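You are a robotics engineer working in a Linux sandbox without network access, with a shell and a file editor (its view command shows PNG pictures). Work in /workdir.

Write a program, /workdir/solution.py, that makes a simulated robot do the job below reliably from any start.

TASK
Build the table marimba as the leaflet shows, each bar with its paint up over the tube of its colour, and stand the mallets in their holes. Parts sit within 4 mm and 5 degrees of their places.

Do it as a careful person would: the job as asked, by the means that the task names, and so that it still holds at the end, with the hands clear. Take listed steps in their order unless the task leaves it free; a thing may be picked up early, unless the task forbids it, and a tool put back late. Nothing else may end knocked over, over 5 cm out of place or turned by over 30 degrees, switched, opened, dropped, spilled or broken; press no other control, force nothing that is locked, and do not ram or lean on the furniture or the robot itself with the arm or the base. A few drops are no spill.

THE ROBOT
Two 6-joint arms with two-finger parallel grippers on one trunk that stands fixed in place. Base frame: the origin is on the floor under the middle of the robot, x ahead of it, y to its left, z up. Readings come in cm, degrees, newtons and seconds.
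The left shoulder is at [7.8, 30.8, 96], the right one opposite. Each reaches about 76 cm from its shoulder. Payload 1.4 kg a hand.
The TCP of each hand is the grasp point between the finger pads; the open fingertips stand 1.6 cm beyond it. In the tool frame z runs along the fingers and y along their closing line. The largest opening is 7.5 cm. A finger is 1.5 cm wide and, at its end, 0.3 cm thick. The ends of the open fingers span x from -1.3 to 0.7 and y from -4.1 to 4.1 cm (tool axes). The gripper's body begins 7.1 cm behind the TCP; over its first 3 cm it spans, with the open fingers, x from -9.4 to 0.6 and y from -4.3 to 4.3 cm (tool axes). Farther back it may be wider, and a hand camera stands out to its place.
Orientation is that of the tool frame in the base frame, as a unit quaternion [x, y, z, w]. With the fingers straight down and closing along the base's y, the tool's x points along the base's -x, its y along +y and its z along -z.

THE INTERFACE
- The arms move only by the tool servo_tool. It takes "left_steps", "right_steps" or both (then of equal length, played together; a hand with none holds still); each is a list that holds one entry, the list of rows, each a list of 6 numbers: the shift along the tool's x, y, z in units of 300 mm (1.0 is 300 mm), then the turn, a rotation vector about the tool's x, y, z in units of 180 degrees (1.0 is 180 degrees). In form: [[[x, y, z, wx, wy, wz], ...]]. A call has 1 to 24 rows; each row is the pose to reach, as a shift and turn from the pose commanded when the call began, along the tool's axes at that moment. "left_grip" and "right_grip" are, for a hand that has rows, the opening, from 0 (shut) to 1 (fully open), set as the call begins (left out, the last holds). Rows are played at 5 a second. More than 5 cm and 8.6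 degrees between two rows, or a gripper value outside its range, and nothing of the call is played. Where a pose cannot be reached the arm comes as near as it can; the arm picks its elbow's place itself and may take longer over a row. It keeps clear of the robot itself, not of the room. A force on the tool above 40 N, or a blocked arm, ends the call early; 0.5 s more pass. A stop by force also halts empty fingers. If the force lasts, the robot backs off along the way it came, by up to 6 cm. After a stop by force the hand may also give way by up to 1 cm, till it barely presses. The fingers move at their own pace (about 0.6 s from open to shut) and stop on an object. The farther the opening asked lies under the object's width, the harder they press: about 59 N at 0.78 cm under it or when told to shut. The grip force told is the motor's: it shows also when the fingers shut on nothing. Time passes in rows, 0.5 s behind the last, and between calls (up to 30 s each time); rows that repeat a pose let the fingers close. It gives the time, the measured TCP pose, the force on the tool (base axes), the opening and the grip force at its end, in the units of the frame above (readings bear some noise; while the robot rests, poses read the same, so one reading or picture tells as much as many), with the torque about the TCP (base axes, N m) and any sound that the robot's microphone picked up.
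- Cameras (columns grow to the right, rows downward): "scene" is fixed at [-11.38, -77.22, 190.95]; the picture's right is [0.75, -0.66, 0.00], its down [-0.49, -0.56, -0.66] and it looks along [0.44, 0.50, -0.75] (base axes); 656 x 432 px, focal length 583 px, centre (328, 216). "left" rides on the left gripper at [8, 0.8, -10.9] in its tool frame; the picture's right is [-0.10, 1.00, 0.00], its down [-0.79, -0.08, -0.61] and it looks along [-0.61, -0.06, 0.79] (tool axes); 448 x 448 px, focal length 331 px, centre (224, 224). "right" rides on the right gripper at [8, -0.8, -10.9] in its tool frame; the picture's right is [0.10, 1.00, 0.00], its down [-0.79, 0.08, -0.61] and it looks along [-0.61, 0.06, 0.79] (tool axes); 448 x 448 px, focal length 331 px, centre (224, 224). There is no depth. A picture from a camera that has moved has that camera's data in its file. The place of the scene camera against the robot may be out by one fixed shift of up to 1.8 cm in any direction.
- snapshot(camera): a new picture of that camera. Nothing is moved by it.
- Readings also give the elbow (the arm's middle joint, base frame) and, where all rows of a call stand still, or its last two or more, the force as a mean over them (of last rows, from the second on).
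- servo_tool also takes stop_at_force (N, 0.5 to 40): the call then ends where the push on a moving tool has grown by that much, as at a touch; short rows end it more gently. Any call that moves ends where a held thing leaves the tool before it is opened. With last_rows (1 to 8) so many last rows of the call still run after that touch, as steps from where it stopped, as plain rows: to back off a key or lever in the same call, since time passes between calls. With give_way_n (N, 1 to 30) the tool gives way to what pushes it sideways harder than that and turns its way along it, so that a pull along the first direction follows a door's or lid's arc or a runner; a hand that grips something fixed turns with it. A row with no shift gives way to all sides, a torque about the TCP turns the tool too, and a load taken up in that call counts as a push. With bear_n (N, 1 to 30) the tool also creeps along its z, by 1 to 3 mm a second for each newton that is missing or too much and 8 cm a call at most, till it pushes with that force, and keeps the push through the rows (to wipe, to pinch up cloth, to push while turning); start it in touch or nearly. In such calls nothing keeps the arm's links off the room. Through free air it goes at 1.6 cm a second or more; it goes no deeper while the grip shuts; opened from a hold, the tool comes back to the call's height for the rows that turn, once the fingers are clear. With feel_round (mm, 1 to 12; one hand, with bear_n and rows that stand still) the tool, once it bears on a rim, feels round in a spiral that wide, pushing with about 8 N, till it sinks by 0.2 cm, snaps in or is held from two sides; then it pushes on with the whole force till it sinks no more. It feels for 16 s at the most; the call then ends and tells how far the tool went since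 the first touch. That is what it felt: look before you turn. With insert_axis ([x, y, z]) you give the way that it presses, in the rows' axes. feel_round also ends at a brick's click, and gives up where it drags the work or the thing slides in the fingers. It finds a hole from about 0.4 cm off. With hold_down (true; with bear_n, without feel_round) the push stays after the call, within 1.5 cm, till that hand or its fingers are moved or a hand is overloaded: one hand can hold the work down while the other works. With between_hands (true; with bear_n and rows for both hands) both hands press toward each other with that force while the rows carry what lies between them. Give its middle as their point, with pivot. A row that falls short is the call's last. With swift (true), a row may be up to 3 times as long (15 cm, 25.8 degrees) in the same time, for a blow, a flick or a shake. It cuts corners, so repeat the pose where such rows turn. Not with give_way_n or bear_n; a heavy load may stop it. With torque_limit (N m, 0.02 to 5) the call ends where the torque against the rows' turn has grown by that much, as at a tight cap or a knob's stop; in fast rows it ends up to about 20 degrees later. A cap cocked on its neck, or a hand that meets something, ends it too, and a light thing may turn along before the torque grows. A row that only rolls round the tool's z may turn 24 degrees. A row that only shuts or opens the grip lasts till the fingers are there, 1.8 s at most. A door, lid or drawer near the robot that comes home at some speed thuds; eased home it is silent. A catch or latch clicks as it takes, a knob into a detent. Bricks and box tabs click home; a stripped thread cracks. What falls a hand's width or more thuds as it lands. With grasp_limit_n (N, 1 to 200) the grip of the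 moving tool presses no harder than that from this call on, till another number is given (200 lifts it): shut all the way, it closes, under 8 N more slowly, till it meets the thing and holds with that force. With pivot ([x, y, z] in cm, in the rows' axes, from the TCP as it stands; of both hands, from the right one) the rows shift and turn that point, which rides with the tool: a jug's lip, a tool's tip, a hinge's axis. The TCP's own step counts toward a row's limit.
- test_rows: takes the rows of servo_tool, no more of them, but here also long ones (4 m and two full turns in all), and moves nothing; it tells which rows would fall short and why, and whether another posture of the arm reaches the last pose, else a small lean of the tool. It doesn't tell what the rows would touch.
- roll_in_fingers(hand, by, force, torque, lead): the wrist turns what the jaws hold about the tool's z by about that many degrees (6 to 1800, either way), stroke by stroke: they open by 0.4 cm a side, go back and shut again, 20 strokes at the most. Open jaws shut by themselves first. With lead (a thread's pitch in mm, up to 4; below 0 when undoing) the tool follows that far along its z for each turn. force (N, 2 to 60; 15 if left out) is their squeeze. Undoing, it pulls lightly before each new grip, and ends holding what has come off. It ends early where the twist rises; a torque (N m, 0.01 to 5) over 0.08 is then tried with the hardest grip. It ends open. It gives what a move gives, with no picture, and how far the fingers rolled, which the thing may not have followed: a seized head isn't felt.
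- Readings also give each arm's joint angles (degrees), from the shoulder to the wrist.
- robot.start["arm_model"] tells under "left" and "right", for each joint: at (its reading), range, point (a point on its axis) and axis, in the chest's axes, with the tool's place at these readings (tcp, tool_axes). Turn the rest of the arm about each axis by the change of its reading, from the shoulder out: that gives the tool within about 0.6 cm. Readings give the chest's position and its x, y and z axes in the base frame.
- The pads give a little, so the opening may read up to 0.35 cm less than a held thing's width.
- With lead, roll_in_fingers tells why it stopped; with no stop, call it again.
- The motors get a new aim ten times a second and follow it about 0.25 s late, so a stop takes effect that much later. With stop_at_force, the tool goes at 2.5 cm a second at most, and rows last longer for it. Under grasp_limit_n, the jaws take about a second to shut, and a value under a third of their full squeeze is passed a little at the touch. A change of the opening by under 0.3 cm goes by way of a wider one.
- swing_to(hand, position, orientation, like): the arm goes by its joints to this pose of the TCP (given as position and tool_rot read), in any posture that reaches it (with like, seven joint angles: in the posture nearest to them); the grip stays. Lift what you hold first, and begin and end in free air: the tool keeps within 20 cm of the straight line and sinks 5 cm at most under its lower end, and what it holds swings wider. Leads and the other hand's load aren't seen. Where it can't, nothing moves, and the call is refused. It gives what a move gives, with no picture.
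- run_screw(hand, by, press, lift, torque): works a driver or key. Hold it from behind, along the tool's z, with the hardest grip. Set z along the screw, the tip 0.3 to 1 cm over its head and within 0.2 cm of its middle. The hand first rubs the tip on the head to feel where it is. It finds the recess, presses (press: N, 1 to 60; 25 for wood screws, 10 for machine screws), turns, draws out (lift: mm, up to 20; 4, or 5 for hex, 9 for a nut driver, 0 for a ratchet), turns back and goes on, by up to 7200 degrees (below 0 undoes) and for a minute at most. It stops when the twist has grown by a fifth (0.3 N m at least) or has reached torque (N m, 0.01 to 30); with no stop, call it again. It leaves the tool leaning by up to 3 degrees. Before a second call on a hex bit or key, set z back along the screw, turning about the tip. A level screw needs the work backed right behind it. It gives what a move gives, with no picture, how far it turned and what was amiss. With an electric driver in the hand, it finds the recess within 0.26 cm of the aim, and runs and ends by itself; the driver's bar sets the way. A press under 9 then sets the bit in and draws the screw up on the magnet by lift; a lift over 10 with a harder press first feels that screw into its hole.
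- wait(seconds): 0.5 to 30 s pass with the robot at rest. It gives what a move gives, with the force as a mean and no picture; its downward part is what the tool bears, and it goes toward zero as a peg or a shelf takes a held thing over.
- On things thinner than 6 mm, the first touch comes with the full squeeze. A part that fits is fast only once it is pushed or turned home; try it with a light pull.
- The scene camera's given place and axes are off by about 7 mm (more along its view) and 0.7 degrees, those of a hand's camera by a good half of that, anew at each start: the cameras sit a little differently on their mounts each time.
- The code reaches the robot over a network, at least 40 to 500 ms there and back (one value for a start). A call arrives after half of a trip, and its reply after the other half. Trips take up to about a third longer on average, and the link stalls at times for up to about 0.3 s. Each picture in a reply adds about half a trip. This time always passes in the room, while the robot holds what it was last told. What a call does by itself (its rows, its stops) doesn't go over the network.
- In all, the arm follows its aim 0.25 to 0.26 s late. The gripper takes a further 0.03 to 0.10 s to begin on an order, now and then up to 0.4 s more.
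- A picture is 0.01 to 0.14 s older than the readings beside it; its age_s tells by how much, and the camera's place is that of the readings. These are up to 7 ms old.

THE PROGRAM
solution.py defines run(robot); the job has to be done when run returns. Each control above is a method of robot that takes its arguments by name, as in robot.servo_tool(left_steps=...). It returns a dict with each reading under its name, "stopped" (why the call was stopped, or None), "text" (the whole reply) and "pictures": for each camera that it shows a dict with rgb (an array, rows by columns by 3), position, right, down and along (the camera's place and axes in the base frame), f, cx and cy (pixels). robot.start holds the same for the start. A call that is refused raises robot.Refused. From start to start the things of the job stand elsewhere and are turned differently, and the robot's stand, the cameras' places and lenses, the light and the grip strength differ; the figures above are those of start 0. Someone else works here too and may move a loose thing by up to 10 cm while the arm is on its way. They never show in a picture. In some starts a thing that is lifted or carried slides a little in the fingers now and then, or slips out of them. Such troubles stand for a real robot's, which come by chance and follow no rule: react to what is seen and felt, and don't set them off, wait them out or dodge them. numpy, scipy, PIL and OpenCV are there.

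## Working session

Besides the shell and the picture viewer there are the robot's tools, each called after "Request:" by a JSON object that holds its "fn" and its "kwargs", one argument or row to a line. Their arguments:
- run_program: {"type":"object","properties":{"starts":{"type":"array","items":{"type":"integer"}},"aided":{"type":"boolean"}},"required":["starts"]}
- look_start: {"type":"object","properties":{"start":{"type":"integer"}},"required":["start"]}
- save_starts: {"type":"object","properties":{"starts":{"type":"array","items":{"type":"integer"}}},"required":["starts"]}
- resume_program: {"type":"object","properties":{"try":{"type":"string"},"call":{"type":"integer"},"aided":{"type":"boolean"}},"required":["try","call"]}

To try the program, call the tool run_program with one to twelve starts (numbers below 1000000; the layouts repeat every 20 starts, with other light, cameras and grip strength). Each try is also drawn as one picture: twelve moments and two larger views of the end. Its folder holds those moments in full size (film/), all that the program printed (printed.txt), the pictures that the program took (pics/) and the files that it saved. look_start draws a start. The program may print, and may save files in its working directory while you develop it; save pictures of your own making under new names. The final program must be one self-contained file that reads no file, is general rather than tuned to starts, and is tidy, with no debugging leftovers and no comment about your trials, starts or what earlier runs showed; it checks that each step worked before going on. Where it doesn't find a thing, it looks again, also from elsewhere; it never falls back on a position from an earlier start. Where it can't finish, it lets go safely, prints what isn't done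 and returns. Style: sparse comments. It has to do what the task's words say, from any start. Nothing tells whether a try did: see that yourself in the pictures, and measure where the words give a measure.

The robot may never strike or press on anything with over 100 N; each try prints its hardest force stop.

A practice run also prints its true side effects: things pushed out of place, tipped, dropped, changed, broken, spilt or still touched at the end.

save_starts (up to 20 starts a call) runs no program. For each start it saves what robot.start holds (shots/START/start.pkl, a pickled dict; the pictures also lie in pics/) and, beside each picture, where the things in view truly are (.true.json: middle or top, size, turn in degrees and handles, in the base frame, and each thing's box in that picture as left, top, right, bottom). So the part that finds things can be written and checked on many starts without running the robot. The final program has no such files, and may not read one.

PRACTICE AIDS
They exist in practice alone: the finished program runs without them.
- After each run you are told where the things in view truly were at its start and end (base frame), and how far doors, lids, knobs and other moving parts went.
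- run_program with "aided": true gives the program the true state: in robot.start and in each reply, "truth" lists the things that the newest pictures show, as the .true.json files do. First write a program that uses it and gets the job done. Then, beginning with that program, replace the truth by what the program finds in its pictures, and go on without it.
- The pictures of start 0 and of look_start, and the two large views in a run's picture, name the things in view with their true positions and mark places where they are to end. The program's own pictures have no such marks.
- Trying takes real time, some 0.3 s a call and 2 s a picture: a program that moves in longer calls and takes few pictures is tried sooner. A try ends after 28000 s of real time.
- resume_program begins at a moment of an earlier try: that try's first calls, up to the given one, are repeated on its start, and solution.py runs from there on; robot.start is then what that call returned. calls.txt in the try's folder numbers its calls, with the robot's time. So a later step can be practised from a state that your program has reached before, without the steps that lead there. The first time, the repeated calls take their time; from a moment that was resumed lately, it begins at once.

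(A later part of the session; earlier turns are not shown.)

```bash
cd /workdir/dev; cat src/c_view.py src/d_belief.py src/e_arm.py
```

```text
# ---------------------------------------------------------------- pictures

# hue and its spread; the range of saturation; the range of saturation plus brightness against the table (logarithms)
COLOURS = {
    'red': (4, 11, 0.3, 9, 0.5, 9), 'orange': (33, 8, 0.4, 9, 0.85, 9), 'yellow': (55, 8, 0.45, 9, 0.85, 9),
    'green': (145, 20, 0.25, 9, 0.1, 9), 'teal': (180, 11, 0.35, 9, 0.3, 9), 'blue': (207, 11, 0.3, 9, 0, 9),
    'purple': (275, 24, 0.22, 9, -0.2, 9), 'white': (0, 999, -1, 0.3, 0.38, 9), 'felt': (138, 20, 0.18, 9, -0.6, 0.6),
    'wood': (25, 11, 0.22, 0.9, -0.2, 0.95), 'rosewood': (-5, 25, 0.03, 0.5, -0.5, 0.7), 'bamboo': (49, 10, 0.22, 0.9, -1.5, 1.5),
    'beech': (42, 8, 0.22, 0.7, 0.1, 1.1), 'rubber': (0, 999, -1, 0.28, -9, -0.15),
}

Fit = namedtuple('Fit', 'twist doubt length edges spots colour paint surprise')


def strength(change):
    grey = change.mean(-1)
    return np.sqrt(grey ** 2 + 4 * ((change - grey[..., None]) ** 2).mean(-1))


class View:
    """One picture, with the maps of edges and colours that shapes are matched against."""

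    def __init__(self, picture):
        self.f, self.centre = picture['f'], np.array([picture['cx'], picture['cy']]) - 0.5
        self.image = cv2.GaussianBlur(picture['rgb'].astype(np.float32) + 20, (0, 0), 0.6)
        self.size = np.array(self.image.shape[1::-1])
        self.free = np.ones(self.image.shape[:2], np.uint8)
        self.tint, self.maps = np.zeros(3, np.float32), {}

    def project(self, points):
        return points[..., :2] / np.maximum(points[..., 2:], 0.5) * self.f + self.centre

    def rays(self, pixels):
        return np.c_[(pixels - self.centre) / self.f, np.ones(len(pixels))]

    def shows(self, points, border=4):
        pixels = self.project(points)
        return (points[..., Z] > 2) & (pixels > border).all(-1) & (pixels < self.size - 1 - border).all(-1)

    def index(self, points):
        x, y = np.moveaxis(np.clip(self.project(points) + 0.5, 0, self.size - 1).astype(int), -1, 0)
        return y, x

    def cover(self, points):
        cv2.fillConvexPoly(self.free, cv2.convexHull(self.project(points).astype(np.int32)), 0)

    def neutral(self, chart):
        chart = chart * self.free
        chart[..., [0, -1], :] = chart[..., [0, -1]] = 0
        return chart

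    def colour(self, name, grow=0):
        """From -1 to 1: how much each pixel, or the best one near it, looks like the colour."""
        if grow:
            if (name, grow) not in self.maps:
                self.maps[name, grow] = cv2.dilate(cv2.erode(self.colour(name), np.ones((2, 2))), np.ones((2 * grow + 2,) * 2))
            return self.maps[name, grow]
        if 'hue' not in self.maps:
            r, g, b = cv2.split(np.log(self.image) - self.tint)
            u, v = r - (g + b) / 2, (g - b) * 0.866
            self.maps['hue'] = np.arctan2(v, u) / RAD, np.hypot(u, v), np.hypot(u, v) + np.maximum(np.maximum(r, g), b)
        if name not in self.maps:
            (hue, sat, glow), (mean, spread, s0, s1, l0, l1) = self.maps['hue'], COLOURS[name]
            room = np.minimum(2 * (1.25 - abs((hue - mean + 180) % 360 - 180) / spread), np.minimum(glow - l0, l1 - glow) / 0.12)
            self.maps[name] = self.neutral(np.clip(np.minimum(room, np.minimum(sat - s0, s1 - sat) / 0.07), -1, 1).astype(np.float32))
        return self.maps[name]

    def ridges(self, blur):
        """Edges in eight directions, smeared, less their surroundings."""
        if 'edges' not in self.maps:
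            r, g, b = cv2.split(np.log(self.image))
            slopes = [(cv2.Sobel(c, -1, 1, 0) / 8, cv2.Sobel(c, -1, 0, 1) / 8) for c in ((r + g + b) / 3, (r - b) * 0.8, (r + b - 2 * g) * 0.5)]
            xx, xy, yy = (sum(s[i] * s[j] for s in slopes) for i, j in ((0, 0), (0, 1), (1, 1)))
            across = [np.sqrt(abs(xx * c * c + xy * (2 * c * s) + yy * s * s)) for c, s, _ in ring(1, 0, 16)[:8].tolist()]
            self.maps['edges'] = [np.clip((across[k] - 1.2 * across[k - 4]) / 0.06, 0, 1) * self.free for k in range(8)]
        if blur not in self.maps:
            wide = [cv2.GaussianBlur(cv2.dilate(e, np.ones((2 * blur + 1,) * 2)), (0, 0), blur) for e in self.maps['edges']]
            self.maps[blur] = self.neutral(np.array([w - 0.7 * cv2.blur(w, (14 * blur + 1,) * 2) for w in wide]))
        return self.maps[blur]

    def edges(self, shape, T, others):
        """The shape's edge points in sight: places on it, pixels, normals in the picture, weights."""
        points, steps = shape.outline(inv(T)[:3, 3])
        seen = place(T, points)
        i = np.nonzero(self.shows(seen))[0]
        i = i[~Solids.join([others, shape.solids.moved(T)]).hide(seen[i])]
        pixels = self.project(seen[i])
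        along = (self.project(place(T, points[i] + steps[i] / 100)) - pixels) * 100
        return points[i], pixels, unit(along[:, ::-1] * [1, -1]), np.minimum(norm(along) / 4, 1)

    def spots(self, shape, T, others):
        seen = place(T, shape.spots)
        i = np.nonzero(self.shows(seen))[0]
        return i[~Solids.join([others, shape.solids.moved(T)]).hide(seen[i])]

    def colour_score(self, shape, spots, poses, grow=0):
        """The sum of the spots' likeness to their colours, for each pose."""
        score = np.zeros(len(poses))
        for name in set(shape.colours[spots]):
            score += self.colour(name, grow)[self.index(place(poses, shape.spots[spots][shape.colours[spots] == name]))].sum(1)
        return score

    def match(self, pixels, normals, reach):
        """The way along each normal to the likeliest edge, and that edge's strength."""
        k = np.arange(-reach - 0.5, reach + 0.6, 0.5)
        line = pixels[:, None] + k[:, None] * normals[:, None]
        strip = sum(cv2.remap(self.image, (line + side * normals[:, None, ::-1] * [1, -1]).astype(np.float32), None,
                              cv2.INTER_LINEAR, borderMode=cv2.BORDER_REPLICATE) for side in (-1.2, 0, 1.2))
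        g, k = strength((strip[:, 2:] - strip[:, :-2]) / strip.mean(1, keepdims=True)), k[1:-1]
        peaks = np.where((g[:, 1:-1] >= g[:, 2:]) & (g[:, 1:-1] > g[:, :-2]), g[:, 1:-1], 0)
        j = 1 + (np.minimum(peaks, 0.15 + 0.2 * peaks) * np.exp(-(k[1:-1] / reach) ** 2)).argmax(1)
        i = np.arange(len(pixels))
        left, middle, right = g[i, j - 1], g[i, j], g[i, j + 1]
        return k[j] + np.clip((left - right) / np.minimum(left - 2 * middle + right, -1e-6), -1, 1) / 4, peaks[i, j - 1]

    def slopes(self, T, points, normals):
        """How far each edge point moves along its normal for a small twist of the pose."""
        seen = place(T, points)
        pull = np.c_[normals, -(normals * seen[:, :2]).sum(1) / seen[:, Z]] * self.f / seen[:, 2:] @ T[:3, :3]
        return np.c_[pull, np.cross(points, pull) * RAD]

    def search(self, shape, T, doubt, others, seeded):
        """The twist of the pose, within the doubt, that lays the shape best on the edges and colours."""
        points, _, normals, weights = self.edges(shape, T, others)
        if weights.sum() < 8:
            return np.zeros(6)
        slopes = self.slopes(T, points, normals) * np.sqrt(weights / weights.sum())[:, None]
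        root = np.linalg.cholesky(np.linalg.inv(np.linalg.inv(doubt) + seeded * slopes.T @ slopes / 12))
        reach = np.linalg.norm(slopes @ root)
        i = np.searchsorted(np.cumsum(weights), (np.arange(140) + 0.5) / 140 * weights.sum())
        points, ways = points[i], np.round(np.arctan2(normals[i, 1], normals[i, 0]) / np.pi * 8).astype(int) % 8
        spots = self.spots(shape, T, others)
        best, scale, count = np.zeros((1, 6)), 1.0, 1200 if reach > 5 else 360
        while reach * scale > 0.7:
            tries = np.r_[best, np.repeat(best, count // len(best), 0) + RANDOM.normal(size=(count, 6)) * scale * 1.2]
            poses = T @ exp(tries @ root.T)
            score = 60 * self.ridges(3 if reach * scale > 5 else 1)[(ways, *self.index(place(poses, points)))].mean(1)
            score += self.colour_score(shape, spots, poses) * min(1, 16 / max(len(spots), 1)) - (tries ** 2).sum(1) / 2
            best, scale, count = tries[np.argsort(-score)[:20]], scale * 0.55, 360
        return root @ best[0]

    def fit(self, shape, T, doubt, others, seeded=False):
        """Fits the shape near the pose; None if too little of it is in sight."""
        twist, trust = self.search(shape, T, doubt, others, seeded), np.linalg.inv(doubt)
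        for reach in (4, 3, 2):
            now = T @ exp(twist)
            points, pixels, normals, weights = self.edges(shape, now, others)
            if weights.sum() < 8:
                return None
            gaps, peaks = self.match(pixels, normals, reach)
            slopes, step = self.slopes(now, points, normals), np.zeros(6)
            for _ in range(5):
                w = weights * np.minimum(peaks / 0.1, 1) / (1 + ((gaps - slopes @ step) * 3 / reach) ** 2) ** 2
                known = slopes.T @ (slopes * w[:, None]) + trust
                step = np.linalg.solve(known, slopes.T @ (w * gaps) - trust @ twist)
            twist = log(exp(twist) @ exp(step))
        hits = weights * np.minimum(peaks / 0.08, 1) * (abs(gaps - slopes @ step) < 0.8)
        spots = self.spots(shape, now, others)
        likeness = [self.colour_score(shape, s, now[None])[0] / max(len(s), 2) for s in (spots, spots[shape.colours[spots] == shape.colours[:1]])]
        return Fit(twist, np.linalg.inv(known), weights.sum(), hits.sum() / weights.sum(), len(spots), *likeness, twist @ trust @ twist)

# ---------------------------------------------------------------- what is where

class Belief:
    """A Kalman filter over the errors of the arms, the cameras and the things."""

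    def __init__(self):
        self.nodes, self.P = [], np.zeros((0, 0))

    def add(self, node):
        self.nodes.append(node)
        self.P = np.pad(self.P, (0, 6))
        return slice(len(self.P) - 6, len(self.P))

    def fade(self, slot, keep, noise):
        self.P[slot] *= keep
        self.P[:, slot] *= keep
        self.P[slot, slot] += noise

    def link(self, thing, camera):
        """How the errors bear on the thing's pose as the camera sees it, and the doubt about that pose."""
        A = adjoint(inv(thing.world())) @ (thing.jacobian() - camera.jacobian())
        return A, A @ self.P @ A.T + spread(0.02, 0.12)

    def learn(self, A, doubt, fit):
        gain = self.P @ A.T @ np.linalg.inv(doubt)
        self.P = self.P - gain @ (doubt - fit.doubt) @ gain.T
        self.P = (self.P + self.P.T) / 2
        change = gain @ fit.twist
        for node in self.nodes:
            node.correct(change[node.slot])


def spread(move, rotate):
    return np.diag(np.r_[np.broadcast_to(move, 3), np.broadcast_to(rotate, 3)] ** 2.0)


class Node:
    """A pose that rides on another one."""

    def __init__(self, belief, parent, T, noise):
        self.belief, self.slot = belief, belief.add(self)
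        self.attach(parent, T, noise)

    def attach(self, parent, T, noise):
        self.parent, self.T = parent, T
        self.belief.fade(self.slot, 0, noise)

    def loosen(self, noise):
        self.belief.fade(self.slot, 1, noise)

    def world(self):
        return self.parent.world() @ self.T if self.parent else self.T

    def jacobian(self):
        J = self.parent.jacobian() if self.parent else np.zeros((6, len(self.belief.P)))
        J[:, self.slot] = adjoint(self.world())
        return J

    def correct(self, change):
        self.T = self.T @ exp(change)


class Joints:
    """The tool's pose by the joint readings, their unknown offsets and the play of the first joint."""
    PLAY = 0.17

    def __init__(self, belief, base, q):
        self.belief, self.slot, self.base, self.q = belief, belief.add(self), base, q
        self.offset, self.play = np.zeros(6), 0.0
        belief.fade(self.slot, 0, np.diag([0.7, 0.8, 1.0, 2.5, 2.5, 2.5]) ** 2)

    def move(self, q):
        self.play = np.clip(self.play - (q[0] - self.q[0]), -self.PLAY, self.PLAY)
        self.q = q

    def true(self):
        return self.q + self.offset + [self.play, 0, 0, 0, 0, 0]

    def world(self):
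        return forward(self.base, self.true())

    def jacobian(self):
        J = np.zeros((6, len(self.belief.P)))
        J[:, self.slot] = np.array([adjoint(T)[:, 3 + a] for T, a in zip(joint_frames(self.base, self.true()), JOINT_AXES)]).T
        return J

    def correct(self, change):
        self.offset = self.offset + change


class Thing(Node):
    def __init__(self, belief, kind, number, shape):
        super().__init__(belief, None, np.eye(4), 0)
        self.kind, self.number, self.shape = kind, number, shape
        self.name = f'{PAINTS[number]} {kind}' if kind in ('tube', 'bar') else kind
        self.found, self.fallen, self.match = False, False, 0.0

    def level_doubt(self, move, rotate, T):
        """Doubts that are given along the parent's axes, in the thing's own at a pose."""
        axes = np.kron(np.eye(2), T[:3, :3]) * [1, 1, 1, 1, 1, self.kind not in ('tube', 'mallet')]
        return axes.T @ spread(move, rotate) @ axes + spread(0, 0.01)

    def set_on(self, parent, T, move, rotate):
        self.found = True
        self.attach(parent, T, self.level_doubt(move, rotate, T))

    def slide(self, move, rotate):
        """It may have slid in the fingers that hold it."""
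        A = adjoint(inv(self.T))
        self.loosen(A @ spread(move, rotate) @ A.T)

    def nudge(self, move, rotate):
        """It may have slid on what it stands on."""
        self.loosen(self.level_doubt((move, move, 0), (0, 0, rotate), self.T))

# ---------------------------------------------------------------- arms

FULL_OPENING = 7.5
MOUNT_TURN = {1: (-28.47, -31.36, 91.82), -1: (-30.58, -27.7, 81.12)}
DRAG = np.array([0.28, 1.0, 0.47, 0.45, 0.36, 0.32])  # joint friction: how far each joint trails its command
STIFFNESS = np.array([140, 140, 140, 17.5, 17.5, 17.5])  # N cm for each degree
SAG = np.array([0, 0.1, 0.2, 0, 0, 0])
PART_WEIGHT = 0.35


def camera_pose(picture):
    return pose(Rotation.from_matrix(np.c_[picture['right'], picture['down'], picture['along']]), picture['position'])


def tool_pose(reply, name):
    return pose(Rotation.from_quat(reply[name + '_tool_rot']), reply[name + '_position'])


def camera_mount(side):
    return exp(np.r_[8, 0.8 * side, -10.9, MOUNT_TURN[side]])


def hand_balls(opening, side):
    """Balls (x, y, z, radius) that fill the hand, in the tool's frame."""
    edges = [(0, 1, 4), (1, 2, 5), (3, 8, 8), (4, 5, 3), (5, 7, 5), (11, 10, 6), (0, 10, 4)]
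    finger = np.concatenate([np.linspace(FINGER[a], FINGER[b], n) for a, b, n in edges]) + [0, opening / 2, 0]
    body = np.c_[tuple(grid([-0.9, -4.4, -7.9], [-2.9, 0, 2.9], [-7.8, -11]))]
    camera = place(camera_mount(side), np.c_[tuple(grid([-1.4, 0, 1.4], [-1.4, 1.4], [-0.6, -1.7]))])
    parts = ((np.r_[finger, finger * [1, -1, 1]], 0), (body, 1.9), (camera, 1.2),
             ([[5.5, 0.4 * side, -12], [2.5, 0, -12]], 1.5), ([[-4.4, 0, -15.5]], 4.2))
    return np.concatenate([np.c_[points, np.full(len(points), radius)] for points, radius in parts])


class Arm:
    def __init__(self, belief, start, name):
        self.name, self.side = name, 1 if name == 'left' else -1
        self.base = shift(6, 30 * self.side, 96)
        self.command = tool_pose(start, name)
        self.mount = camera_mount(self.side)
        self.joints = Joints(belief, self.base, inverse(self.base, self.command)[0])
        self.hand = Node(belief, self.joints, np.eye(4), spread(0.2, 0.3))
        self.camera = Node(belief, self.hand, self.mount, spread(0.4, 0.3))
        self.held, self.fingers_seen, self.lead, self.gain = None, 0, np.zeros(6), 0.3
        self.read(start)

    def read(self, reply):
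        self.opening, self.force = reply[self.name + '_width'], np.array(reply[self.name + '_force'])
        self.moved_to(tool_pose(reply, self.name))

    def moved_to(self, reading):
        """Takes a new reading. What the offsets don't explain is known less well the farther the arm went."""
        q = inverse(self.base, reading)[0]
        way = abs(q - self.joints.q).max()
        keep = np.exp(-way / 30 - min(way, 0.5) / 25)
        self.joints.move(q)
        self.hand.T = exp(keep * log(self.hand.T))
        self.hand.belief.fade(self.hand.slot, keep, (1 - keep ** 2) * spread(0.2, 0.3))

    def pose(self):
        return self.hand.world()

    def solve(self, T):
        """True joint angles for true hand poses, and the room to the limits of the motors."""
        q, room = inverse(self.base, T @ inv(self.hand.T))
        motor = q - self.joints.offset
        room = np.minimum(room, np.minimum(motor - JOINT_LOW, JOINT_HIGH - motor)[..., [0, 1, 3, 4, 5]].min(-1))
        return q, room

    def at(self, q):
        return forward(self.base, q) @ self.hand.T

    def balls(self, T, opening=None):
        """Centres and radii of the balls that fill the arm at a stack of hand poses."""
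        hand = hand_balls(self.opening if opening is None else opening, self.side)
        frames = joint_frames(self.base, self.solve(T)[0])
        elbow, wrist, swivel = (frames[k][..., :3, 3] for k in (2, 3, 4))
        links = [swivel, (swivel + wrist) / 2] + [wrist + (elbow - wrist) * t for t in np.linspace(0, 1, 6)]
        return np.concatenate([place(T, hand[:, :3]), np.stack(links, -2)], -2), np.r_[hand[:, 3], [4.2] * len(links)]

    def trim(self, q):
        """Rows are relative: a steady miss of the aim means that the robot's command differs from the one noted here."""
        miss = log(inv(forward(self.base, q)) @ self.joints.world())
        self.command = self.command @ exp(self.gain * np.clip(miss, -1.5, 1.5))
        self.gain = max(0.6 * self.gain, 0.2)

    def strain(self, q, push):
        """How far the joints' commands must lie beyond the joints for the fingertips to push with a force."""
        *frames, tool = joint_frames(self.base, q)
        tip = place(tool, [0, 0, 1.6])
        return np.array([np.cross(tip - T[:3, 3], push) @ T[:3, axis] for T, axis in zip(frames, JOINT_AXES)]) / STIFFNESS

    def commands(self, path, push):
        """Tool poses to command for a path of true joint angles. Each joint's command leads it by its friction."""
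        way, true, play = [], self.joints.true(), np.array([self.joints.play, 0, 0, 0, 0, 0])
        push = np.add(push, [0, 0, PART_WEIGHT if self.held else 0])
        for q in path:
            going = abs(q - true) > 0.04
            self.lead, true = np.where(going, np.sign(q - true), self.lead), np.where(going, q, true)
            play[0] = -Joints.PLAY * self.lead[0] if going[0] else play[0]
            way.append(true - self.joints.offset - play - SAG + self.lead * DRAG + self.strain(q, push))
        return forward(self.base, np.maximum(way + way[-1:], np.where(np.arange(6) == 2, 4, -999)))
```

```bash
cd /workdir/dev; cat src/f_world.py
```

```text
# ---------------------------------------------------------------- seeing

TABLE_TINT = np.array([0.04, 0.03, -0.07], np.float32)
ON_REST = shift(z=MALLET_LEVEL) @ turn(Y, 90)
YAWS = {'frame': np.arange(-40, 41, 4), 'tube': [0], 'rail': np.arange(-90, 90, 2)}
ANYWHERE = (3, 3, 0.03), (0.2, 0.2, 10)  # the doubt about a first guess on the table
TUMBLES = {  # how a part may lie after a fall
    'tube': turn(Y, [0, 180, 25, 60, 85, 110, 150]),
    'mallet': turn(Y, [88, 70, 110, 50, 130]),
    'bar': turn(Y, [0, 0, 0, 18, 18, 42, 42]) @ turn(X, [0, 180, 90, 0, 180, 0, 180]),
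    'rail': turn(X, [0, 0, 0, 15, -15]) @ turn(Y, [0, 90, -90, 0, 0]),
}


class World:
    def __init__(self, robot):
        self.robot, self.belief = robot, Belief()
        self.arms = [Arm(self.belief, robot.start, name) for name in ('left', 'right')]
        self.table = Node(self.belief, None, shift(z=74.5), spread((0, 0, 1.5), 0))
        self.frame = Thing(self.belief, 'frame', 0, frame_shape())
        self.tubes = [Thing(self.belief, 'tube', k, tube_shape(k)) for k in range(8)]
        self.rails = [Thing(self.belief, 'rail', k, rail_shape()) for k in range(2)]
        self.bars = [Thing(self.belief, 'bar', k, bar_shape(k)) for k in range(8)]
        self.mallets = [Thing(self.belief, 'mallet', k, mallet_shape()) for k in range(2)]
        self.rests = [Thing(self.belief, 'rest', k, rest_shape()) for k in range(2)]
        self.things = [self.frame, *self.tubes, *self.rails, *self.bars, *self.mallets, *self.rests]
        self.rail_ends = [Thing(self.belief, 'rail', 0, rail_shape([arm.side])) for arm in self.arms]
        self.sights = deque(maxlen=3)  # the last views, each with the table's pose in it
        self.tints, self.region, self.doubted = {}, None, []
        self.load, self.width, self.origin = None, 0.0, None  # the part in hand, its width there, and where it was taken

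    def known(self, but=()):
        return [t for t in self.things + self.rail_ends if t.found and t not in but]

    def look(self, arm, wanted=()):
        """Takes a picture and updates all that it shows. Returns the things that it showed for certain."""
        picture = self.robot.snapshot(camera=arm.name)['pictures'][arm.name]
        arm.moved_to(camera_pose(picture) @ inv(arm.mount))
        return self.digest(arm, View(picture), wanted)

    def digest(self, arm, view, wanted):
        self.find_fingers(arm, view)
        self.balance(arm, view)
        seen, eye = [], inv(arm.camera.world())
        shares = {t: view.shows(place(eye @ t.world(), t.shape.edges[::4, 0] if len(t.shape.edges) else t.shape.spots)).mean()
                  for t in self.known()}
        for thing in sorted(shares, key=lambda t: (t is not self.frame, norm((eye @ t.world())[:3, 3]))):
            if shares[thing] > 0.02 and self.measure(arm, view, thing):
                seen.append(thing)
        self.sights.append((view, inv(arm.camera.world()) @ self.table.world()))
        for thing in wanted:
            if thing not in seen and self.seek(arm, view, thing, seen):
                seen.append(thing)
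        return seen

    def find_fingers(self, arm, view):
        """The fingers in the picture tell where the camera sits on the hand."""
        fingers = finger_shape(arm.opening)
        if arm.fingers_seen < 8 and arm.opening > 4 and not arm.held:
            A, doubt = self.belief.link(arm.hand, arm.camera)
            fit = view.fit(fingers, inv(arm.camera.T), doubt, Solids())
            if fit and fit.edges > 0.45:
                self.belief.learn(A, doubt, fit)
                arm.fingers_seen += 1
        view.fingers = fingers.solids.moved(inv(arm.camera.T), 0.1)
        for points in np.split(fingers.skin, [8, 15, 23, 30]):
            view.cover(place(inv(arm.camera.T), points))
        view.maps.clear()

    def blinds(self, arm, view, thing=None):
        eye = inv(arm.camera.world())
        return Solids.join([view.fingers] + [t.shape.solids.moved(eye @ t.world()) for t in self.known([thing])])

    def relief(self, but=()):
        """A function that gives the height of what stands on the table at points (x, y)."""
        solids = Solids.join([t.shape.solids.moved(inv(self.table.world()) @ t.world()) for t in self.known(but)])
        heights = solids.tops(np.c_[tuple(grid(np.arange(0, 110, 0.5), np.arange(-95, 95, 0.5)))]).reshape(220, 380)
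        return lambda x, y: heights[(2 * x + 0.5).astype(int).clip(0, 219), (2 * y + 190.5).astype(int).clip(0, 379)]

    def on_table(self, arm, view, step, height=0.0):
        """Points of a grid above the table that lie in the picture."""
        x, y = grid(np.arange(24, 86, step), np.arange(-70, 70, step))
        points = np.c_[x, y, np.full(len(x), height)]
        seen = place(inv(arm.camera.world()) @ self.table.world(), points)
        ok = view.shows(seen) & (norm(seen) < 75)
        return points[ok], seen[ok]

    def balance(self, arm, view):
        """Colours are judged against that of the table."""
        points, seen = self.on_table(arm, view, 1.5)
        seen = seen[(points[:, X] > 36) & (points[:, X] < 76) & (abs(points[:, Y]) < 48)]
        seen = seen[~self.blinds(arm, view).hide(seen)]
        if len(seen) > 60 or arm.name not in self.tints:
            samples = view.image[view.index(seen)] if len(seen) > 60 else view.image[view.free > 0]
            self.tints[arm.name] = np.median(np.log(samples), 0) - TABLE_TINT
        view.tint = self.tints[arm.name]

    def believable(self, fit):
        return bool(fit and fit.length > 15 and fit.surprise < 40 and fit.edges + 0.1 * min(fit.colour, 0) > 0.36 + 1.2 / fit.length ** 0.5)

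    def convincing(self, fit):
        return (self.believable(fit) and fit.length > 45 and min(fit.colour, fit.paint) > 0
                and fit.edges + 0.2 * fit.colour > 0.55 + 2.2 / fit.length ** 0.5)

    def measure(self, arm, view, thing):
        A, doubt = self.belief.link(thing, arm.camera)
        fit = view.fit(thing.shape, inv(arm.camera.world()) @ thing.world(), doubt, self.blinds(arm, view, thing))
        if self.believable(fit):
            self.belief.learn(A, doubt, fit)
            thing.match = fit.edges
            return fit

    def guesses(self, arm, view, thing, seen):
        """The few poses, set straight on the table, at which the thing's colours fit the picture best."""
        camera, shape = inv(self.table.world()) @ arm.camera.world(), thing.shape
        stance, round_one = ON_REST if thing.kind == 'mallet' else np.eye(4), thing.kind == 'tube'
        points = self.on_table(arm, view, 0.5 if round_one else 0.8, shape.spots[:, Z].max() * round_one)[0]
        points = points[norm(points - camera[:3, 3]) < (70 if thing is self.frame else 55)]
        if len(points):
            taken = Solids.join([t.shape.fences.moved(inv(self.table.world()) @ t.world()) for t in seen if t.kind == thing.kind])
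            points = points[taken.distance((points * [1, 1, 0] + stance[:3, 3] + [0, 0, 0.3])[:, None], 0) > 1]
        x, y, _ = points.T
        grow = 7 if thing is self.frame else 1
        places = shift(x, y) @ turn(Z, np.arctan2(y - camera[Y, 3], x - camera[X, 3]) / RAD * round_one)
        found = []
        for T in turn(Z, YAWS.get(thing.kind, np.arange(0, 360, 6))) @ stance:
            far_off = shift(150, 0, -250) @ T
            spots = np.nonzero(~shape.solids.moved(far_off).hide(place(far_off, shape.spots)))[0]
            rare = spots[shape.colours[spots] == shape.colours[spots[:1]]] if thing is not self.frame else spots
            poses = inv(camera) @ places @ T
            poses = poses[view.colour_score(shape, rare[::max(1, len(rare) // 4)], poses, grow) > 0.5]
            scores = (view.colour_score(shape, spots, poses, grow) + 0.3 * view.colour_score(shape, spots, poses).clip(0)) / max(len(spots), 8)
            found += zip(scores[scores > 0.3], poses[scores > 0.3])
        poses, best = camera @ np.reshape([T for _, T in sorted(found, key=lambda f: -f[0])], (-1, 4, 4)), []
        while len(poses) and len(best) < 3:
            best.append(poses[0])
            poses = poses[norm(poses[:, :2, 3] - poses[0, :2, 3]) > 2]
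        return best

    def crowded(self, thing, T):
        """Whether another thing is already at the pose."""
        middle = place(T, thing.shape.solids.balls[:1, :3])
        return any(t.kind == thing.kind and norm(t.world()[:3, 3] - T[:3, 3]) < 1.1
                   or thing.fallen and t.shape.solids.moved(t.world()).distance(middle[None], 0)[0] < -0.1 for t in self.known([thing]))

    def seek(self, arm, view, thing, seen):
        """Looks anywhere in the picture for the thing, set straight on the table."""
        eye = inv(arm.camera.world())
        others = Solids.join([view.fingers] + [t.shape.solids.moved(eye @ t.world()) for t in seen])
        before, best = (thing.parent, thing.T, thing.found, self.belief.P.copy()), (0, None, None)
        for T in self.guesses(arm, view, thing, seen):
            thing.set_on(self.table, T, *ANYWHERE)
            fit = view.fit(thing.shape, eye @ thing.world(), self.belief.link(thing, arm.camera)[1], others, seeded=True)
            if self.convincing(fit) and fit.spots >= 0.24 * len(thing.shape.spots) and not self.crowded(thing, thing.world() @ exp(fit.twist)):
                best = max(best, (fit.edges + 0.4 * fit.colour, T, fit), key=lambda b: b[0])
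        thing.parent, thing.T, thing.found, self.belief.P = before
        if best[2]:
            thing.set_on(self.table, best[1], *ANYWHERE)
            self.belief.learn(*self.belief.link(thing, arm.camera), best[2])
        return bool(best[2])


Find = namedtuple('Find', 'score where witnesses straight')


class Traces:
    """Where some views show the two colours of a thing and no known thing explains them. Poses are in the table's frame."""

    def __init__(self, thing, sights, others, relief, front):
        self.thing, self.relief, self.front = thing, relief, front
        self.surface, self.normals = thing.shape.solids.surface(211)
        self.kinds = 1 - thing.shape.painted(*self.surface.T)
        self.solids = Solids.join([shape.solids.moved(T) for shape, T in others])
        self.sights = []
        for view, eye in sights:
            solids, charts = self.solids.moved(eye), []
            for name, radius in zip(thing.shape.colours[[0, -1]], (1.1, 1.7)):
                explained = np.zeros(view.free.shape, np.uint8)
                points = np.concatenate([place(eye @ T, shape.spots[shape.colours == name]) for shape, T in others])
                for point in points[view.shows(points, -20) & (solids.free_share(points) > 0.97)]:
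                    cv2.circle(explained, view.project(point).astype(int).tolist(), int(view.f * radius / point[Z]), 1, -1)
                charts.append(cv2.GaussianBlur(np.clip(view.colour(name), -0.7, 1 - 0.9 * explained), (0, 0), 1.5))
            v, u = grid(*(np.arange(1.5, n, 4) for n in view.free.shape))
            depths = 99 * solids.free_share(99 * view.rays(np.c_[u, v])).reshape(len(view.free) // 4, -1)
            self.sights.append((view, eye, np.array(charts), depths))

    def misfit(self, poses):
        """How far the thing would float, sink into the table, or lie before its front edge."""
        x, y, z = np.moveaxis(place(poses, self.surface[::7]), -1, 0)
        return ((z - self.relief(x, y)).min(1) - 0.9).clip(0) + (-0.3 - z.min(1)).clip(0) + (self.front - x.mean(1)).clip(0)

    def cover(self, poses, step=1):
        """How much of its colours the thing would cover at each pose. Some of both counts more than much of one."""
        total, kinds = -self.misfit(poses), self.kinds[::step]
        for view, eye, charts, depths in self.sights:
            points, outward = place(eye @ poses, self.surface[::step]), self.normals[::step] @ (eye @ poses)[:, :3, :3].swapaxes(1, 2)
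            v, u = view.index(points)
            areas = (-points * outward).sum(-1).clip(0) * (points[..., Z] < depths[v // 4, u // 4] + 0.5) / norm(points).clip(15) ** 3
            covered = charts[kinds, v, u] * areas @ np.eye(2)[kinds] * 300 * step
            total += (covered / np.sqrt(abs(covered) + 1)).sum(1)
        return total

    def scatter(self, count=5000):
        """Random poses at which a point of the thing lies on a pixel of its colour."""
        poses = [np.eye(4)]
        for (view, eye, charts, _), kind in itertools.product(self.sights, (0, 1)):
            pixels, camera = np.argwhere(charts[kind] > 0.4)[:, ::-1], inv(eye)
            if len(pixels):
                rays = view.rays(RANDOM.choice(pixels, count)) @ camera[:3, :3].T
                far = (22 * RANDOM.random(count) ** 1.5 - camera[Z, 3]) / rays[:, Z]
                attitudes = turn(Z, RANDOM.uniform(0, 360, count)) @ RANDOM.choice(TUMBLES[self.thing.kind], count)
                points = RANDOM.choice(self.surface[self.kinds == kind], count)
                tries = shift(*(camera[:3, 3] + rays * far[:, None]).T) @ attitudes @ shift(*-points.T)
                poses += list(tries[(far > 8) & (far < 55) & (self.misfit(tries) < 0.5)])
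        return np.array(poses)

    def likeliest(self):
        """A few unlike poses that cover most, bred from the scattered ones."""
        *middle, size = self.thing.shape.solids.balls[0]
        poses, centre = self.scatter(), shift(*middle)
        for keep, scale, step in ((150, 1, 5), (100, 1, 3), (60, 0.8, 3), (40, 0.7, 2), (24, 0.6, 2), (16, 0.5, 1), (10, 0.4, 1), (7, 0.3, 1), (5, 0, 1)):
            scores, best = self.cover(poses, step), []
            marks = np.c_[(poses @ centre)[:, :3, 3], 3 * poses[:, :3, Z]]
            for _ in range(keep):
                best.append(scores.argmax())
                apart = norm(marks - marks[best[-1]])
                scores -= 99 * (apart < 1.8) + (apart < 6) * 2 / keep
            steps = RANDOM.normal(size=(1500 // keep, keep, 6)) * scale * np.repeat([0.7, 40 / size], 3)
            poses = np.r_[poses[best], poses[best * len(steps)] @ centre @ exp(steps.reshape(-1, 6)) @ inv(centre)]
        return poses[:keep]

    def fit(self, T, doubt):
        """Fits the thing's edges to all the views, near a pose. Returns the better pose, and how well each view agrees."""
        sights = sorted(self.sights, key=lambda sight: norm((sight[1] @ T)[:3, 3]))
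        for _ in range(2):
            merits, left = [], doubt
            for view, eye, *_ in sights:
                wide = left + spread(0.25, 1)
                fit = view.fit(self.thing.shape, eye @ T, wide, Solids.join([view.fingers, self.solids.moved(eye)]), seeded=True)
                if fit and fit.length > 15:
                    merits.append(max(min(fit.length, 150) ** 0.5 * (fit.edges - 0.5) - fit.surprise / 15, -3))
                    gain = left @ np.linalg.inv(wide) * (merits[-1] > -1)
                    T, left = T @ exp(gain @ fit.twist), left - gain @ (wide - fit.doubt) @ gain.T
            if max(merits, default=-9) < 0:
                break
            doubt = np.linalg.inv(np.linalg.inv(doubt) + np.linalg.inv(left + spread(0.3, 3)))
        return T, np.array(merits)


class Finder(World):
    """Finds things that have fallen, and may lie in any way, from the last views together."""

    def candidates(self, thing, traces, guesses):
        """Where the thing may be: each time what it is on, its pose there, and the doubt about its place and attitude."""
        loose = [*traces.likeliest(), *[thing.T] * (thing.parent is self.table)]
        flat = [shift(*T[:2, 3]) @ turn(Z, yaw_of(T)) for T in loose if lean_of(T) < 25 and T[Z, 3] < 2.5 and thing.kind != 'mallet']
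        seats = [seat_of(thing.kind, k).pose for k in range(8 if thing.kind in ('tube', 'bar') else 2)]
        if thing.kind == 'tube':
            seats = [shift(z=height - TUBE_HEIGHT[thing.number]) @ T for T, height in zip(seats, TUBE_HEIGHT)]
        return ([(self.table, T, 1.5, 14) for T in loose] + [(self.table, T, *ANYWHERE) for T in [*guesses, *flat]]
                + [(self.frame, T, (0.15, 0.15, 0.3), 1.5) for T in seats])

    def locate(self, thing, guesses=()):
        """Sets the thing where the views agree best, if anywhere."""
        others = [(t.shape, inv(self.table.world()) @ t.world()) for t in self.known([thing])]
        traces, best = Traces(thing, self.sights, others, self.relief([thing]), self.frame.T[X, 3] - 34), Find(2, None, 0, False)
        self.dbg, self.traces = [], traces
        for parent, T, move, rotate in self.candidates(thing, traces, guesses):
            base, plain = inv(self.table.world()) @ parent.world(), np.min(rotate) < 2
            if traces.cover((base @ T)[None])[0] > 0:
                T, merits = traces.fit(base @ T, thing.level_doubt(move, rotate, T))
                cover = traces.cover(T[None])[0]
                score = (merits.sum() + cover / 2) * (1.15 if plain else 1)
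                self.dbg.append((score, T, [cover, *merits], np.min(rotate)))
                if score > best.score and min(cover, merits.sum()) > 0.3 and not self.crowded(thing, self.table.world() @ T):
                    where = parent, inv(base) @ T, np.minimum(move, 0.4), np.minimum(rotate, 4)
                    best = Find(score, where, (merits > 0.7).sum(), plain and parent is self.table)
        thing.found = bool(best.where)
        if thing.found:
            thing.set_on(*best.where)
        say('LOCATE', thing.name, thing.found and (thing.world()[:3, 3], round(lean_of(thing.world()))), best[2:], [(round(float(s), 1), np.round(m, 1).tolist(), float(r)) for s, T, m, r in sorted(self.dbg, key=lambda d: -d[0])[:3]])
        return best

    def seek(self, arm, view, thing, seen):
        if not thing.fallen:
            return super().seek(arm, view, thing, seen)
        return bool(self.locate(thing, self.guesses(arm, view, thing, seen)).where)
```

```bash
cd /workdir/dev; cat src/g_motion.py
```

```text
# ---------------------------------------------------------------- moving

GAP = 2.2  # what a travelling arm keeps from all else


class Trouble(Exception):
    """A step did not work as planned."""


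class Lost(Trouble):
    """A thing cannot be found."""


class Blocked(Trouble):
    """There is no free way to a pose."""


def eased(count):
    t = np.arange(1, count + 1) / count
    return (t + t * t * (3 - 2 * t)) / 2


def gap_between(A, B):
    d = log(inv(A) @ B)
    return norm(d[..., :3]), norm(d[..., 3:])


def mileage(poses):
    shifts, turns = gap_between(poses[:-1], poses[1:])
    return np.r_[0, np.cumsum(np.maximum(shifts, turns / 2))]


class Rig(Finder):
    def play(self, moves, grips=None):
        """Plays commanded poses, {arm: stack}. Returns False if the robot stopped short."""
        length = max(map(len, moves.values()))
        ways = {arm: np.concatenate([[arm.command], way] + [way[-1:]] * (length - len(way))) for arm, way in moves.items()}
        splits = np.ceil(np.max([np.array(gap_between(w[:-1], w[1:])) / [[4.6], [8]] for w in ways.values()], (0, 1)) + 1e-6)
        ways = {arm: np.concatenate([between(a, b, np.arange(1, n + 1) / n) for a, b, n in zip(w, w[1:], splits)])
                for arm, w in ways.items()}
        for rows in np.array_split(np.arange(int(splits.sum())), np.ceil(splits.sum() / 24)):
            call = {arm.name + '_steps': [(log(inv(arm.command) @ way[rows]) / np.repeat([30, 180], 3)).tolist()]
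                    for arm, way in ways.items()}
            call.update({arm.name + '_grip': float(np.clip(w / FULL_OPENING, 0, 1)) for arm, w in (grips or {}).items()})
            reply = self.robot.servo_tool(**call)
            short = bool(reply['stopped']) or 'as far as' in reply['text'] or 'now the measured' in reply['text']
            for arm in self.arms:
                arm.read(reply)
                if arm in ways:
                    arm.command, arm.gain = (tool_pose(reply, arm.name), 0.8) if short else (ways[arm][rows[-1]], arm.gain)
            if short:
                return False
        return True

    def follow(self, paths, grips=None, push=(0, 0, 0)):
        """Follows paths of true joint angles, {arm: stack}, pushing with a force."""
        if not self.play({arm: arm.commands(path, push) for arm, path in paths.items()}, grips):
            raise Trouble('an arm was stopped on its way')
        for arm, path in paths.items():
            if not np.any(push) and not (arm.held and len(paths) > 1):
                arm.trim(path[-1])

    def glide(self, goals, pace=1.5, push=(0, 0, 0)):
        """Moves hands along straight lines, through one goal or a list of them."""
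        goals = {arm: np.concatenate([[arm.pose()], np.reshape(g, (-1, 4, 4))]) for arm, g in goals.items()}
        counts = np.max([np.array(gap_between(g[:-1], g[1:])) / [[pace], [3 * pace]] for g in goals.values()], (0, 1))
        paths = {}
        for arm, g in goals.items():
            paths[arm], room = arm.solve(np.concatenate([between(a, b, eased(int(n) + 2)) for a, b, n in zip(g, g[1:], counts)]))
            if room.min() < min(0, arm.solve(g[0])[1] - 0.5):
                raise Trouble(f'the {arm.name} arm cannot reach that far')
        self.follow(paths, push=push)

    def grip(self, grips):
        self.play({arm: np.array([arm.command] * 3) for arm in grips}, grips)

    def obstacles(self, but=()):
        things = [t for t in self.known(but) if not any(t is arm.held for arm in self.arms)]
        return Solids.join([t.shape.fences.moved(t.world()) for t in things])

    def clearance(self, arm, poses, obstacles, opening=None, load=None, ground=1):
        """The gap between the arm, with its load, and all else, at each hand pose."""
        centres, radii = arm.balls(poses, opening)
        if load:
            points = load.shape.outline(np.array([99.0, 0, 0]))[0][::5]
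            centres = np.concatenate([centres, place(poses @ load.T, points)], 1)
            radii = np.r_[radii, np.zeros(len(points))]
        return np.minimum(obstacles.distance(centres, radii), ground * ((centres[..., Z] - radii).min(1) - self.table.T[Z, 3]))

    def apart(self, arm, poses, other_pose=None):
        """The gap to the other arm."""
        other = self.arms[arm is self.arms[0]]
        mine, theirs = arm.balls(poses), other.balls((other.pose() if other_pose is None else other_pose).reshape(-1, 4, 4))
        a, b = np.nonzero(mine[1])[0], np.nonzero(theirs[1])[0]
        return (norm(mine[0][:, a, None] - theirs[0][:, None, b]) - mine[1][a, None] - theirs[1][b]).min((1, 2))

    def raised(self, arm, T, height):
        """The pose lifted to a height, and drawn in toward the shoulder as far as the reach demands."""
        inward = unit((arm.base - T)[:3, 3] * [1, 1, 0])
        poses = shift(*(np.outer([0, 1, 2, 4, 6, 9, -3, -6], inward) + [0, 0, max(height - T[Z, 3], 0)]).T) @ T
        ok = arm.solve(poses)[1] > 1
        return poses[ok.argmax()] if ok.any() else T

    def ways(self, arm, stops, swing):
        """Paths of joint angles through the stops over ever higher tops, in straight lines or in one swing."""
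        def straight(*poses):
            return np.concatenate([arm.solve(between(a, b, np.linspace(0, 1, 2 + int(mileage(np.array([a, b]))[1]))))[0]
                                   for a, b in zip(poses, poses[1:])])

        start, goal = stops[0], stops[-1]
        for height in [0, *np.arange(min(start[Z, 3], goal[Z, 3]) + 2.5, 106, 2.5)]:
            tops = [self.raised(arm, T, height) for T in stops]
            up, down = straight(start, tops[0]), straight(tops[-1], goal)
            steps = int(abs(down[0] - up[-1]) @ [1, 1, 0.7, 0.4, 0.3, 0.2]) + 2
            yield np.r_[up, np.linspace(up[-1], down[0], steps) if swing else straight(*tops), down]

    def lack(self, arm, path, obstacles, opening):
        """The room that the arm lacks at each point of a path. Near the ends it may be as close to things as it is there."""
        poses = arm.at(path)
        way, (x, _, z) = mileage(poses), poses[:, :3, 3].T
        gaps, room = self.clearance(arm, poses, obstacles, opening, arm.held), arm.solve(poses)[1]
        wanted = np.minimum(gaps[0] + 0.3 * np.maximum(way - 3, 0), gaps[-1] + 0.3 * np.maximum(way[-1] - way - 3, 0)).clip(None, GAP)
        lacks = (wanted - gaps, 2 - self.apart(arm, poses), min(room[0], room[-1], 1) - 0.5 - room, z - 114,
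                 x - max(x[0], x[-1], self.frame.T[X, 3]) - 3, min(x[0], x[-1], self.frame.T[X, 3] - 18 if arm.held else 25) - x - 1)
        return np.max(lacks, 0).clip(0)

    def skim(self, arm, path, obstacles):
        """The path lowered as far as the things under it allow, so that a load has not far to fall."""
        poses = arm.at(path)
        free, lowest = np.arange(1, len(path) - 1), poses[:, Z, 3].copy()
        while len(free):
            lower = shift(z=lowest[free] - 0.6 - poses[free, Z, 3]) @ poses[free]
            gaps = np.minimum(self.clearance(arm, lower, obstacles, load=arm.held), self.apart(arm, lower))
            free = free[(gaps > GAP - 0.3) & (arm.solve(lower)[1] > 1)]
            lowest[free] -= 0.6
        level = mileage(shift(z=-poses[:, Z, 3]) @ poses)
        heights = np.minimum((lowest - 2.5 * abs(level[:, None] - level)).max(1), poses[:, Z, 3])
        return arm.solve(shift(z=heights - poses[:, Z, 3]) @ poses)[0]

    def low_route(self, arm, goal, obstacles):
        """Of the free ways in straight lines, the one that keeps the load lowest, or None."""
        def risk(path):
            poses = arm.at(path)
            return np.diff(mileage(poses)) @ (poses[1:, Z, 3] - poses[:, Z, 3].min() + 2)

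        start, paths = arm.pose(), []
        for via in [[]] + [[shift(-back) @ T] for T in between(start, goal, [0.35, 0.7, 1]) for back in (5, 11, 17)]:
            free = (p for p in self.ways(arm, [start, *via, goal], False) if self.lack(arm, p, obstacles, arm.opening).max() < 0.15)
            paths += [self.skim(arm, path, obstacles) for path in itertools.islice(free, 1)]
        return min(paths, key=risk, default=None)

    def route(self, arm, goal, opening):
        """A path of joint angles to the goal that keeps clear of everything, or None. The best plain path is bent till it does."""
        obstacles = self.obstacles()
        best, lack = self.low_route(arm, goal, obstacles) if arm.held else None, np.array([np.inf])
        if best is not None:
            return best
        judge = partial(self.lack, arm, obstacles=obstacles, opening=max(arm.opening, opening or 0))
        for path in self.ways(arm, [arm.pose(), goal], True):
            best, lack = min((best, lack), (path, judge(path)), key=lambda p: (p[1] ** 2).sum())
            if lack.max() < 0.15:
                break
        t = np.linspace(0, 1, len(best))
        for _ in range(250):
            if lack.max() < 0.15:
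                break
            worst, width = np.clip(RANDOM.choice(t, p=lack / lack.sum()), 0.03, 0.97), RANDOM.uniform(0.15, 0.7)
            bump = np.interp(t, [max(worst - width, 0), worst, min(worst + width, 1)], [0, 1, 0])
            path = best + np.outer(bump, RANDOM.normal(size=6) * [3, 4, 6, 6, 5, 8] * RANDOM.uniform(0.3, 1.3))
            best, lack = min((best, lack), (path, judge(path)), key=lambda p: (p[1] ** 2).sum())
        if lack.max() < 0.9:
            return self.skim(arm, best, obstacles) if arm.held else best

    def travel(self, arm, goal, opening=None):
        path = self.route(arm, goal, opening) if arm.solve(goal)[1] > 0 else None
        if path is None:
            raise Blocked(f'no free way for the {arm.name} arm')
        way = np.r_[0, np.cumsum(np.maximum(np.diff(mileage(arm.at(path))), 0.6 * abs(np.diff(path[:, :3], axis=0)).max(1)))]
        speed = np.minimum(np.minimum(way + 1.5, way[-1] - way) / 2.4 + 0.4, 2.4 if arm.held else 3.2)  # after a brisk stop the arm sways
        time = np.r_[0, np.cumsum(2 * np.diff(way) / (speed[1:] + speed[:-1]) + 1e-9)]
        moments = np.linspace(0, time[-1], int(time[-1]) + 2)[1:]
        self.follow({arm: np.array([np.interp(moments, time, q) for q in path.T]).T}, None if opening is None else {arm: opening})

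    def park(self, arm):
        goal = shift(30, 42 * arm.side, 100) @ reaching(15 * arm.side, 0)
        if gap_between(arm.pose(), goal)[0] > 5:
            self.travel(arm, goal)

    def take_turn(self, arm):
        self.park(self.arms[arm is self.arms[0]])

    def look_from(self, arm, T, wanted):
        self.take_turn(arm)
        with suppress(Blocked):
            self.travel(arm, T, 0)
            return self.look(arm, wanted)
        return []

    def view_from(self, arm, x, y, z, tilt, wanted):
        heading = np.arctan2(y - arm.base[Y, 3], x - arm.base[X, 3]) / RAD * 0.6
        poses = shift(x, y, z) @ reaching(heading, np.arange(tilt, 60))
        return self.look_from(arm, poses[(arm.solve(poses)[1] > 4).argmax()], wanted)

    def peek(self, point, distance, wanted, swing=0.0):
        """Looks at a point from a distance, with the arm that can do so best."""
        heading, tilt = grid(np.arange(-60, 61, 15), np.arange(-30, 41, 10))
        obstacles, best = self.obstacles(), (0, None, None)
        for arm in self.arms:
            to_point = point - arm.base[:3, 3]
            attitudes = reaching(np.arctan2(to_point[Y], to_point[X]) / RAD + heading, tilt)
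            poses = shift(*point) @ attitudes @ shift(*-place(arm.mount, [0, -0.2 * distance, distance]))
            scores = np.minimum(arm.solve(poses)[1] / 10, 1) * (self.clearance(arm, poses, obstacles, 0, ground=0.5) > 2)
            scores *= 1 - abs(heading - swing) / 200 - abs(tilt + 10) / 150 - norm(arm.pose()[:3, 3] - point) / 400
            if scores.max() > best[0]:
                best = scores.max(), arm, poses[scores.argmax()]
        return self.look_from(*best[1:], wanted) if best[1] else []

    def confirm(self, thing):
        """Looks at a fallen thing from two more sides, as one picture tells its height and slant badly."""
        middle = place(thing.world(), thing.shape.solids.balls[0, :3])
        for swing in (50, -50):
            self.peek(middle, 23, [], swing)
        find = self.locate(thing)
        thing.fallen = not find.straight
        return find.witnesses > 1

    def search(self, thing):
        """Looks for the thing: round where it was last, then all over the table."""
        near = [partial(self.peek, thing.world()[:3, 3], distance, [thing], swing) for distance, swing in ((26, 0), (34, 40), (34, -40))]
        far = [partial(self.view_from, *view, [thing]) for view in sum(self.viewpoints(), [])]
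        self.sights.clear()
        for look in near * bool(thing.parent) + far:
            if thing in look() and (not thing.fallen or self.confirm(thing)):
                return
            thing.found, thing.fallen = False, thing is not self.frame
        raise Lost(f'the {thing.name} is nowhere to be seen')

    def missing(self):
        return [t for t in self.things if not t.found]

    def viewpoints(self):
        """Arms and hand places (x, y, z, tilt) that together show the table, the most telling ones first."""
        x0, y0 = self.frame.T[:2, 3] if self.frame.found else (62, 3)
        rounds = (((-10, 14, 97, 10), (-24, 10, 95, -5), (-26, 36, 97, -5), (-10, 35, 94, 5)),
                  ((-31, 20, 94, -12), (-30, 46, 94, -12), (-18, 50, 96, 0), (-18, 25, 97, 0), (-4, 28, 95, 20), (-18, 0, 99, 0)),
                  ((-12, 48, 100, 15), (-33, 33, 101, -15), (-32, 4, 98, -15), (-8, 5, 100, 25), (-22, 56, 102, 0)))
        return [[(arm, x0 + x, y0 + y * arm.side, z, tilt) for arm in self.arms[::-1] for x, y, z, tilt in views] for views in rounds]

    def survey(self):
        for arm in self.arms:
            self.digest(arm, View(self.robot.start['pictures'][arm.name]), [])
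        self.view_from(self.arms[1], 47, -9, 100, 5, [self.frame])
        first, *later = self.viewpoints()
        for view in first:
            self.view_from(*view, self.missing())
        for view in later[0][::-1] + later[1]:
            if self.missing():
                self.view_from(*view, self.missing())
```

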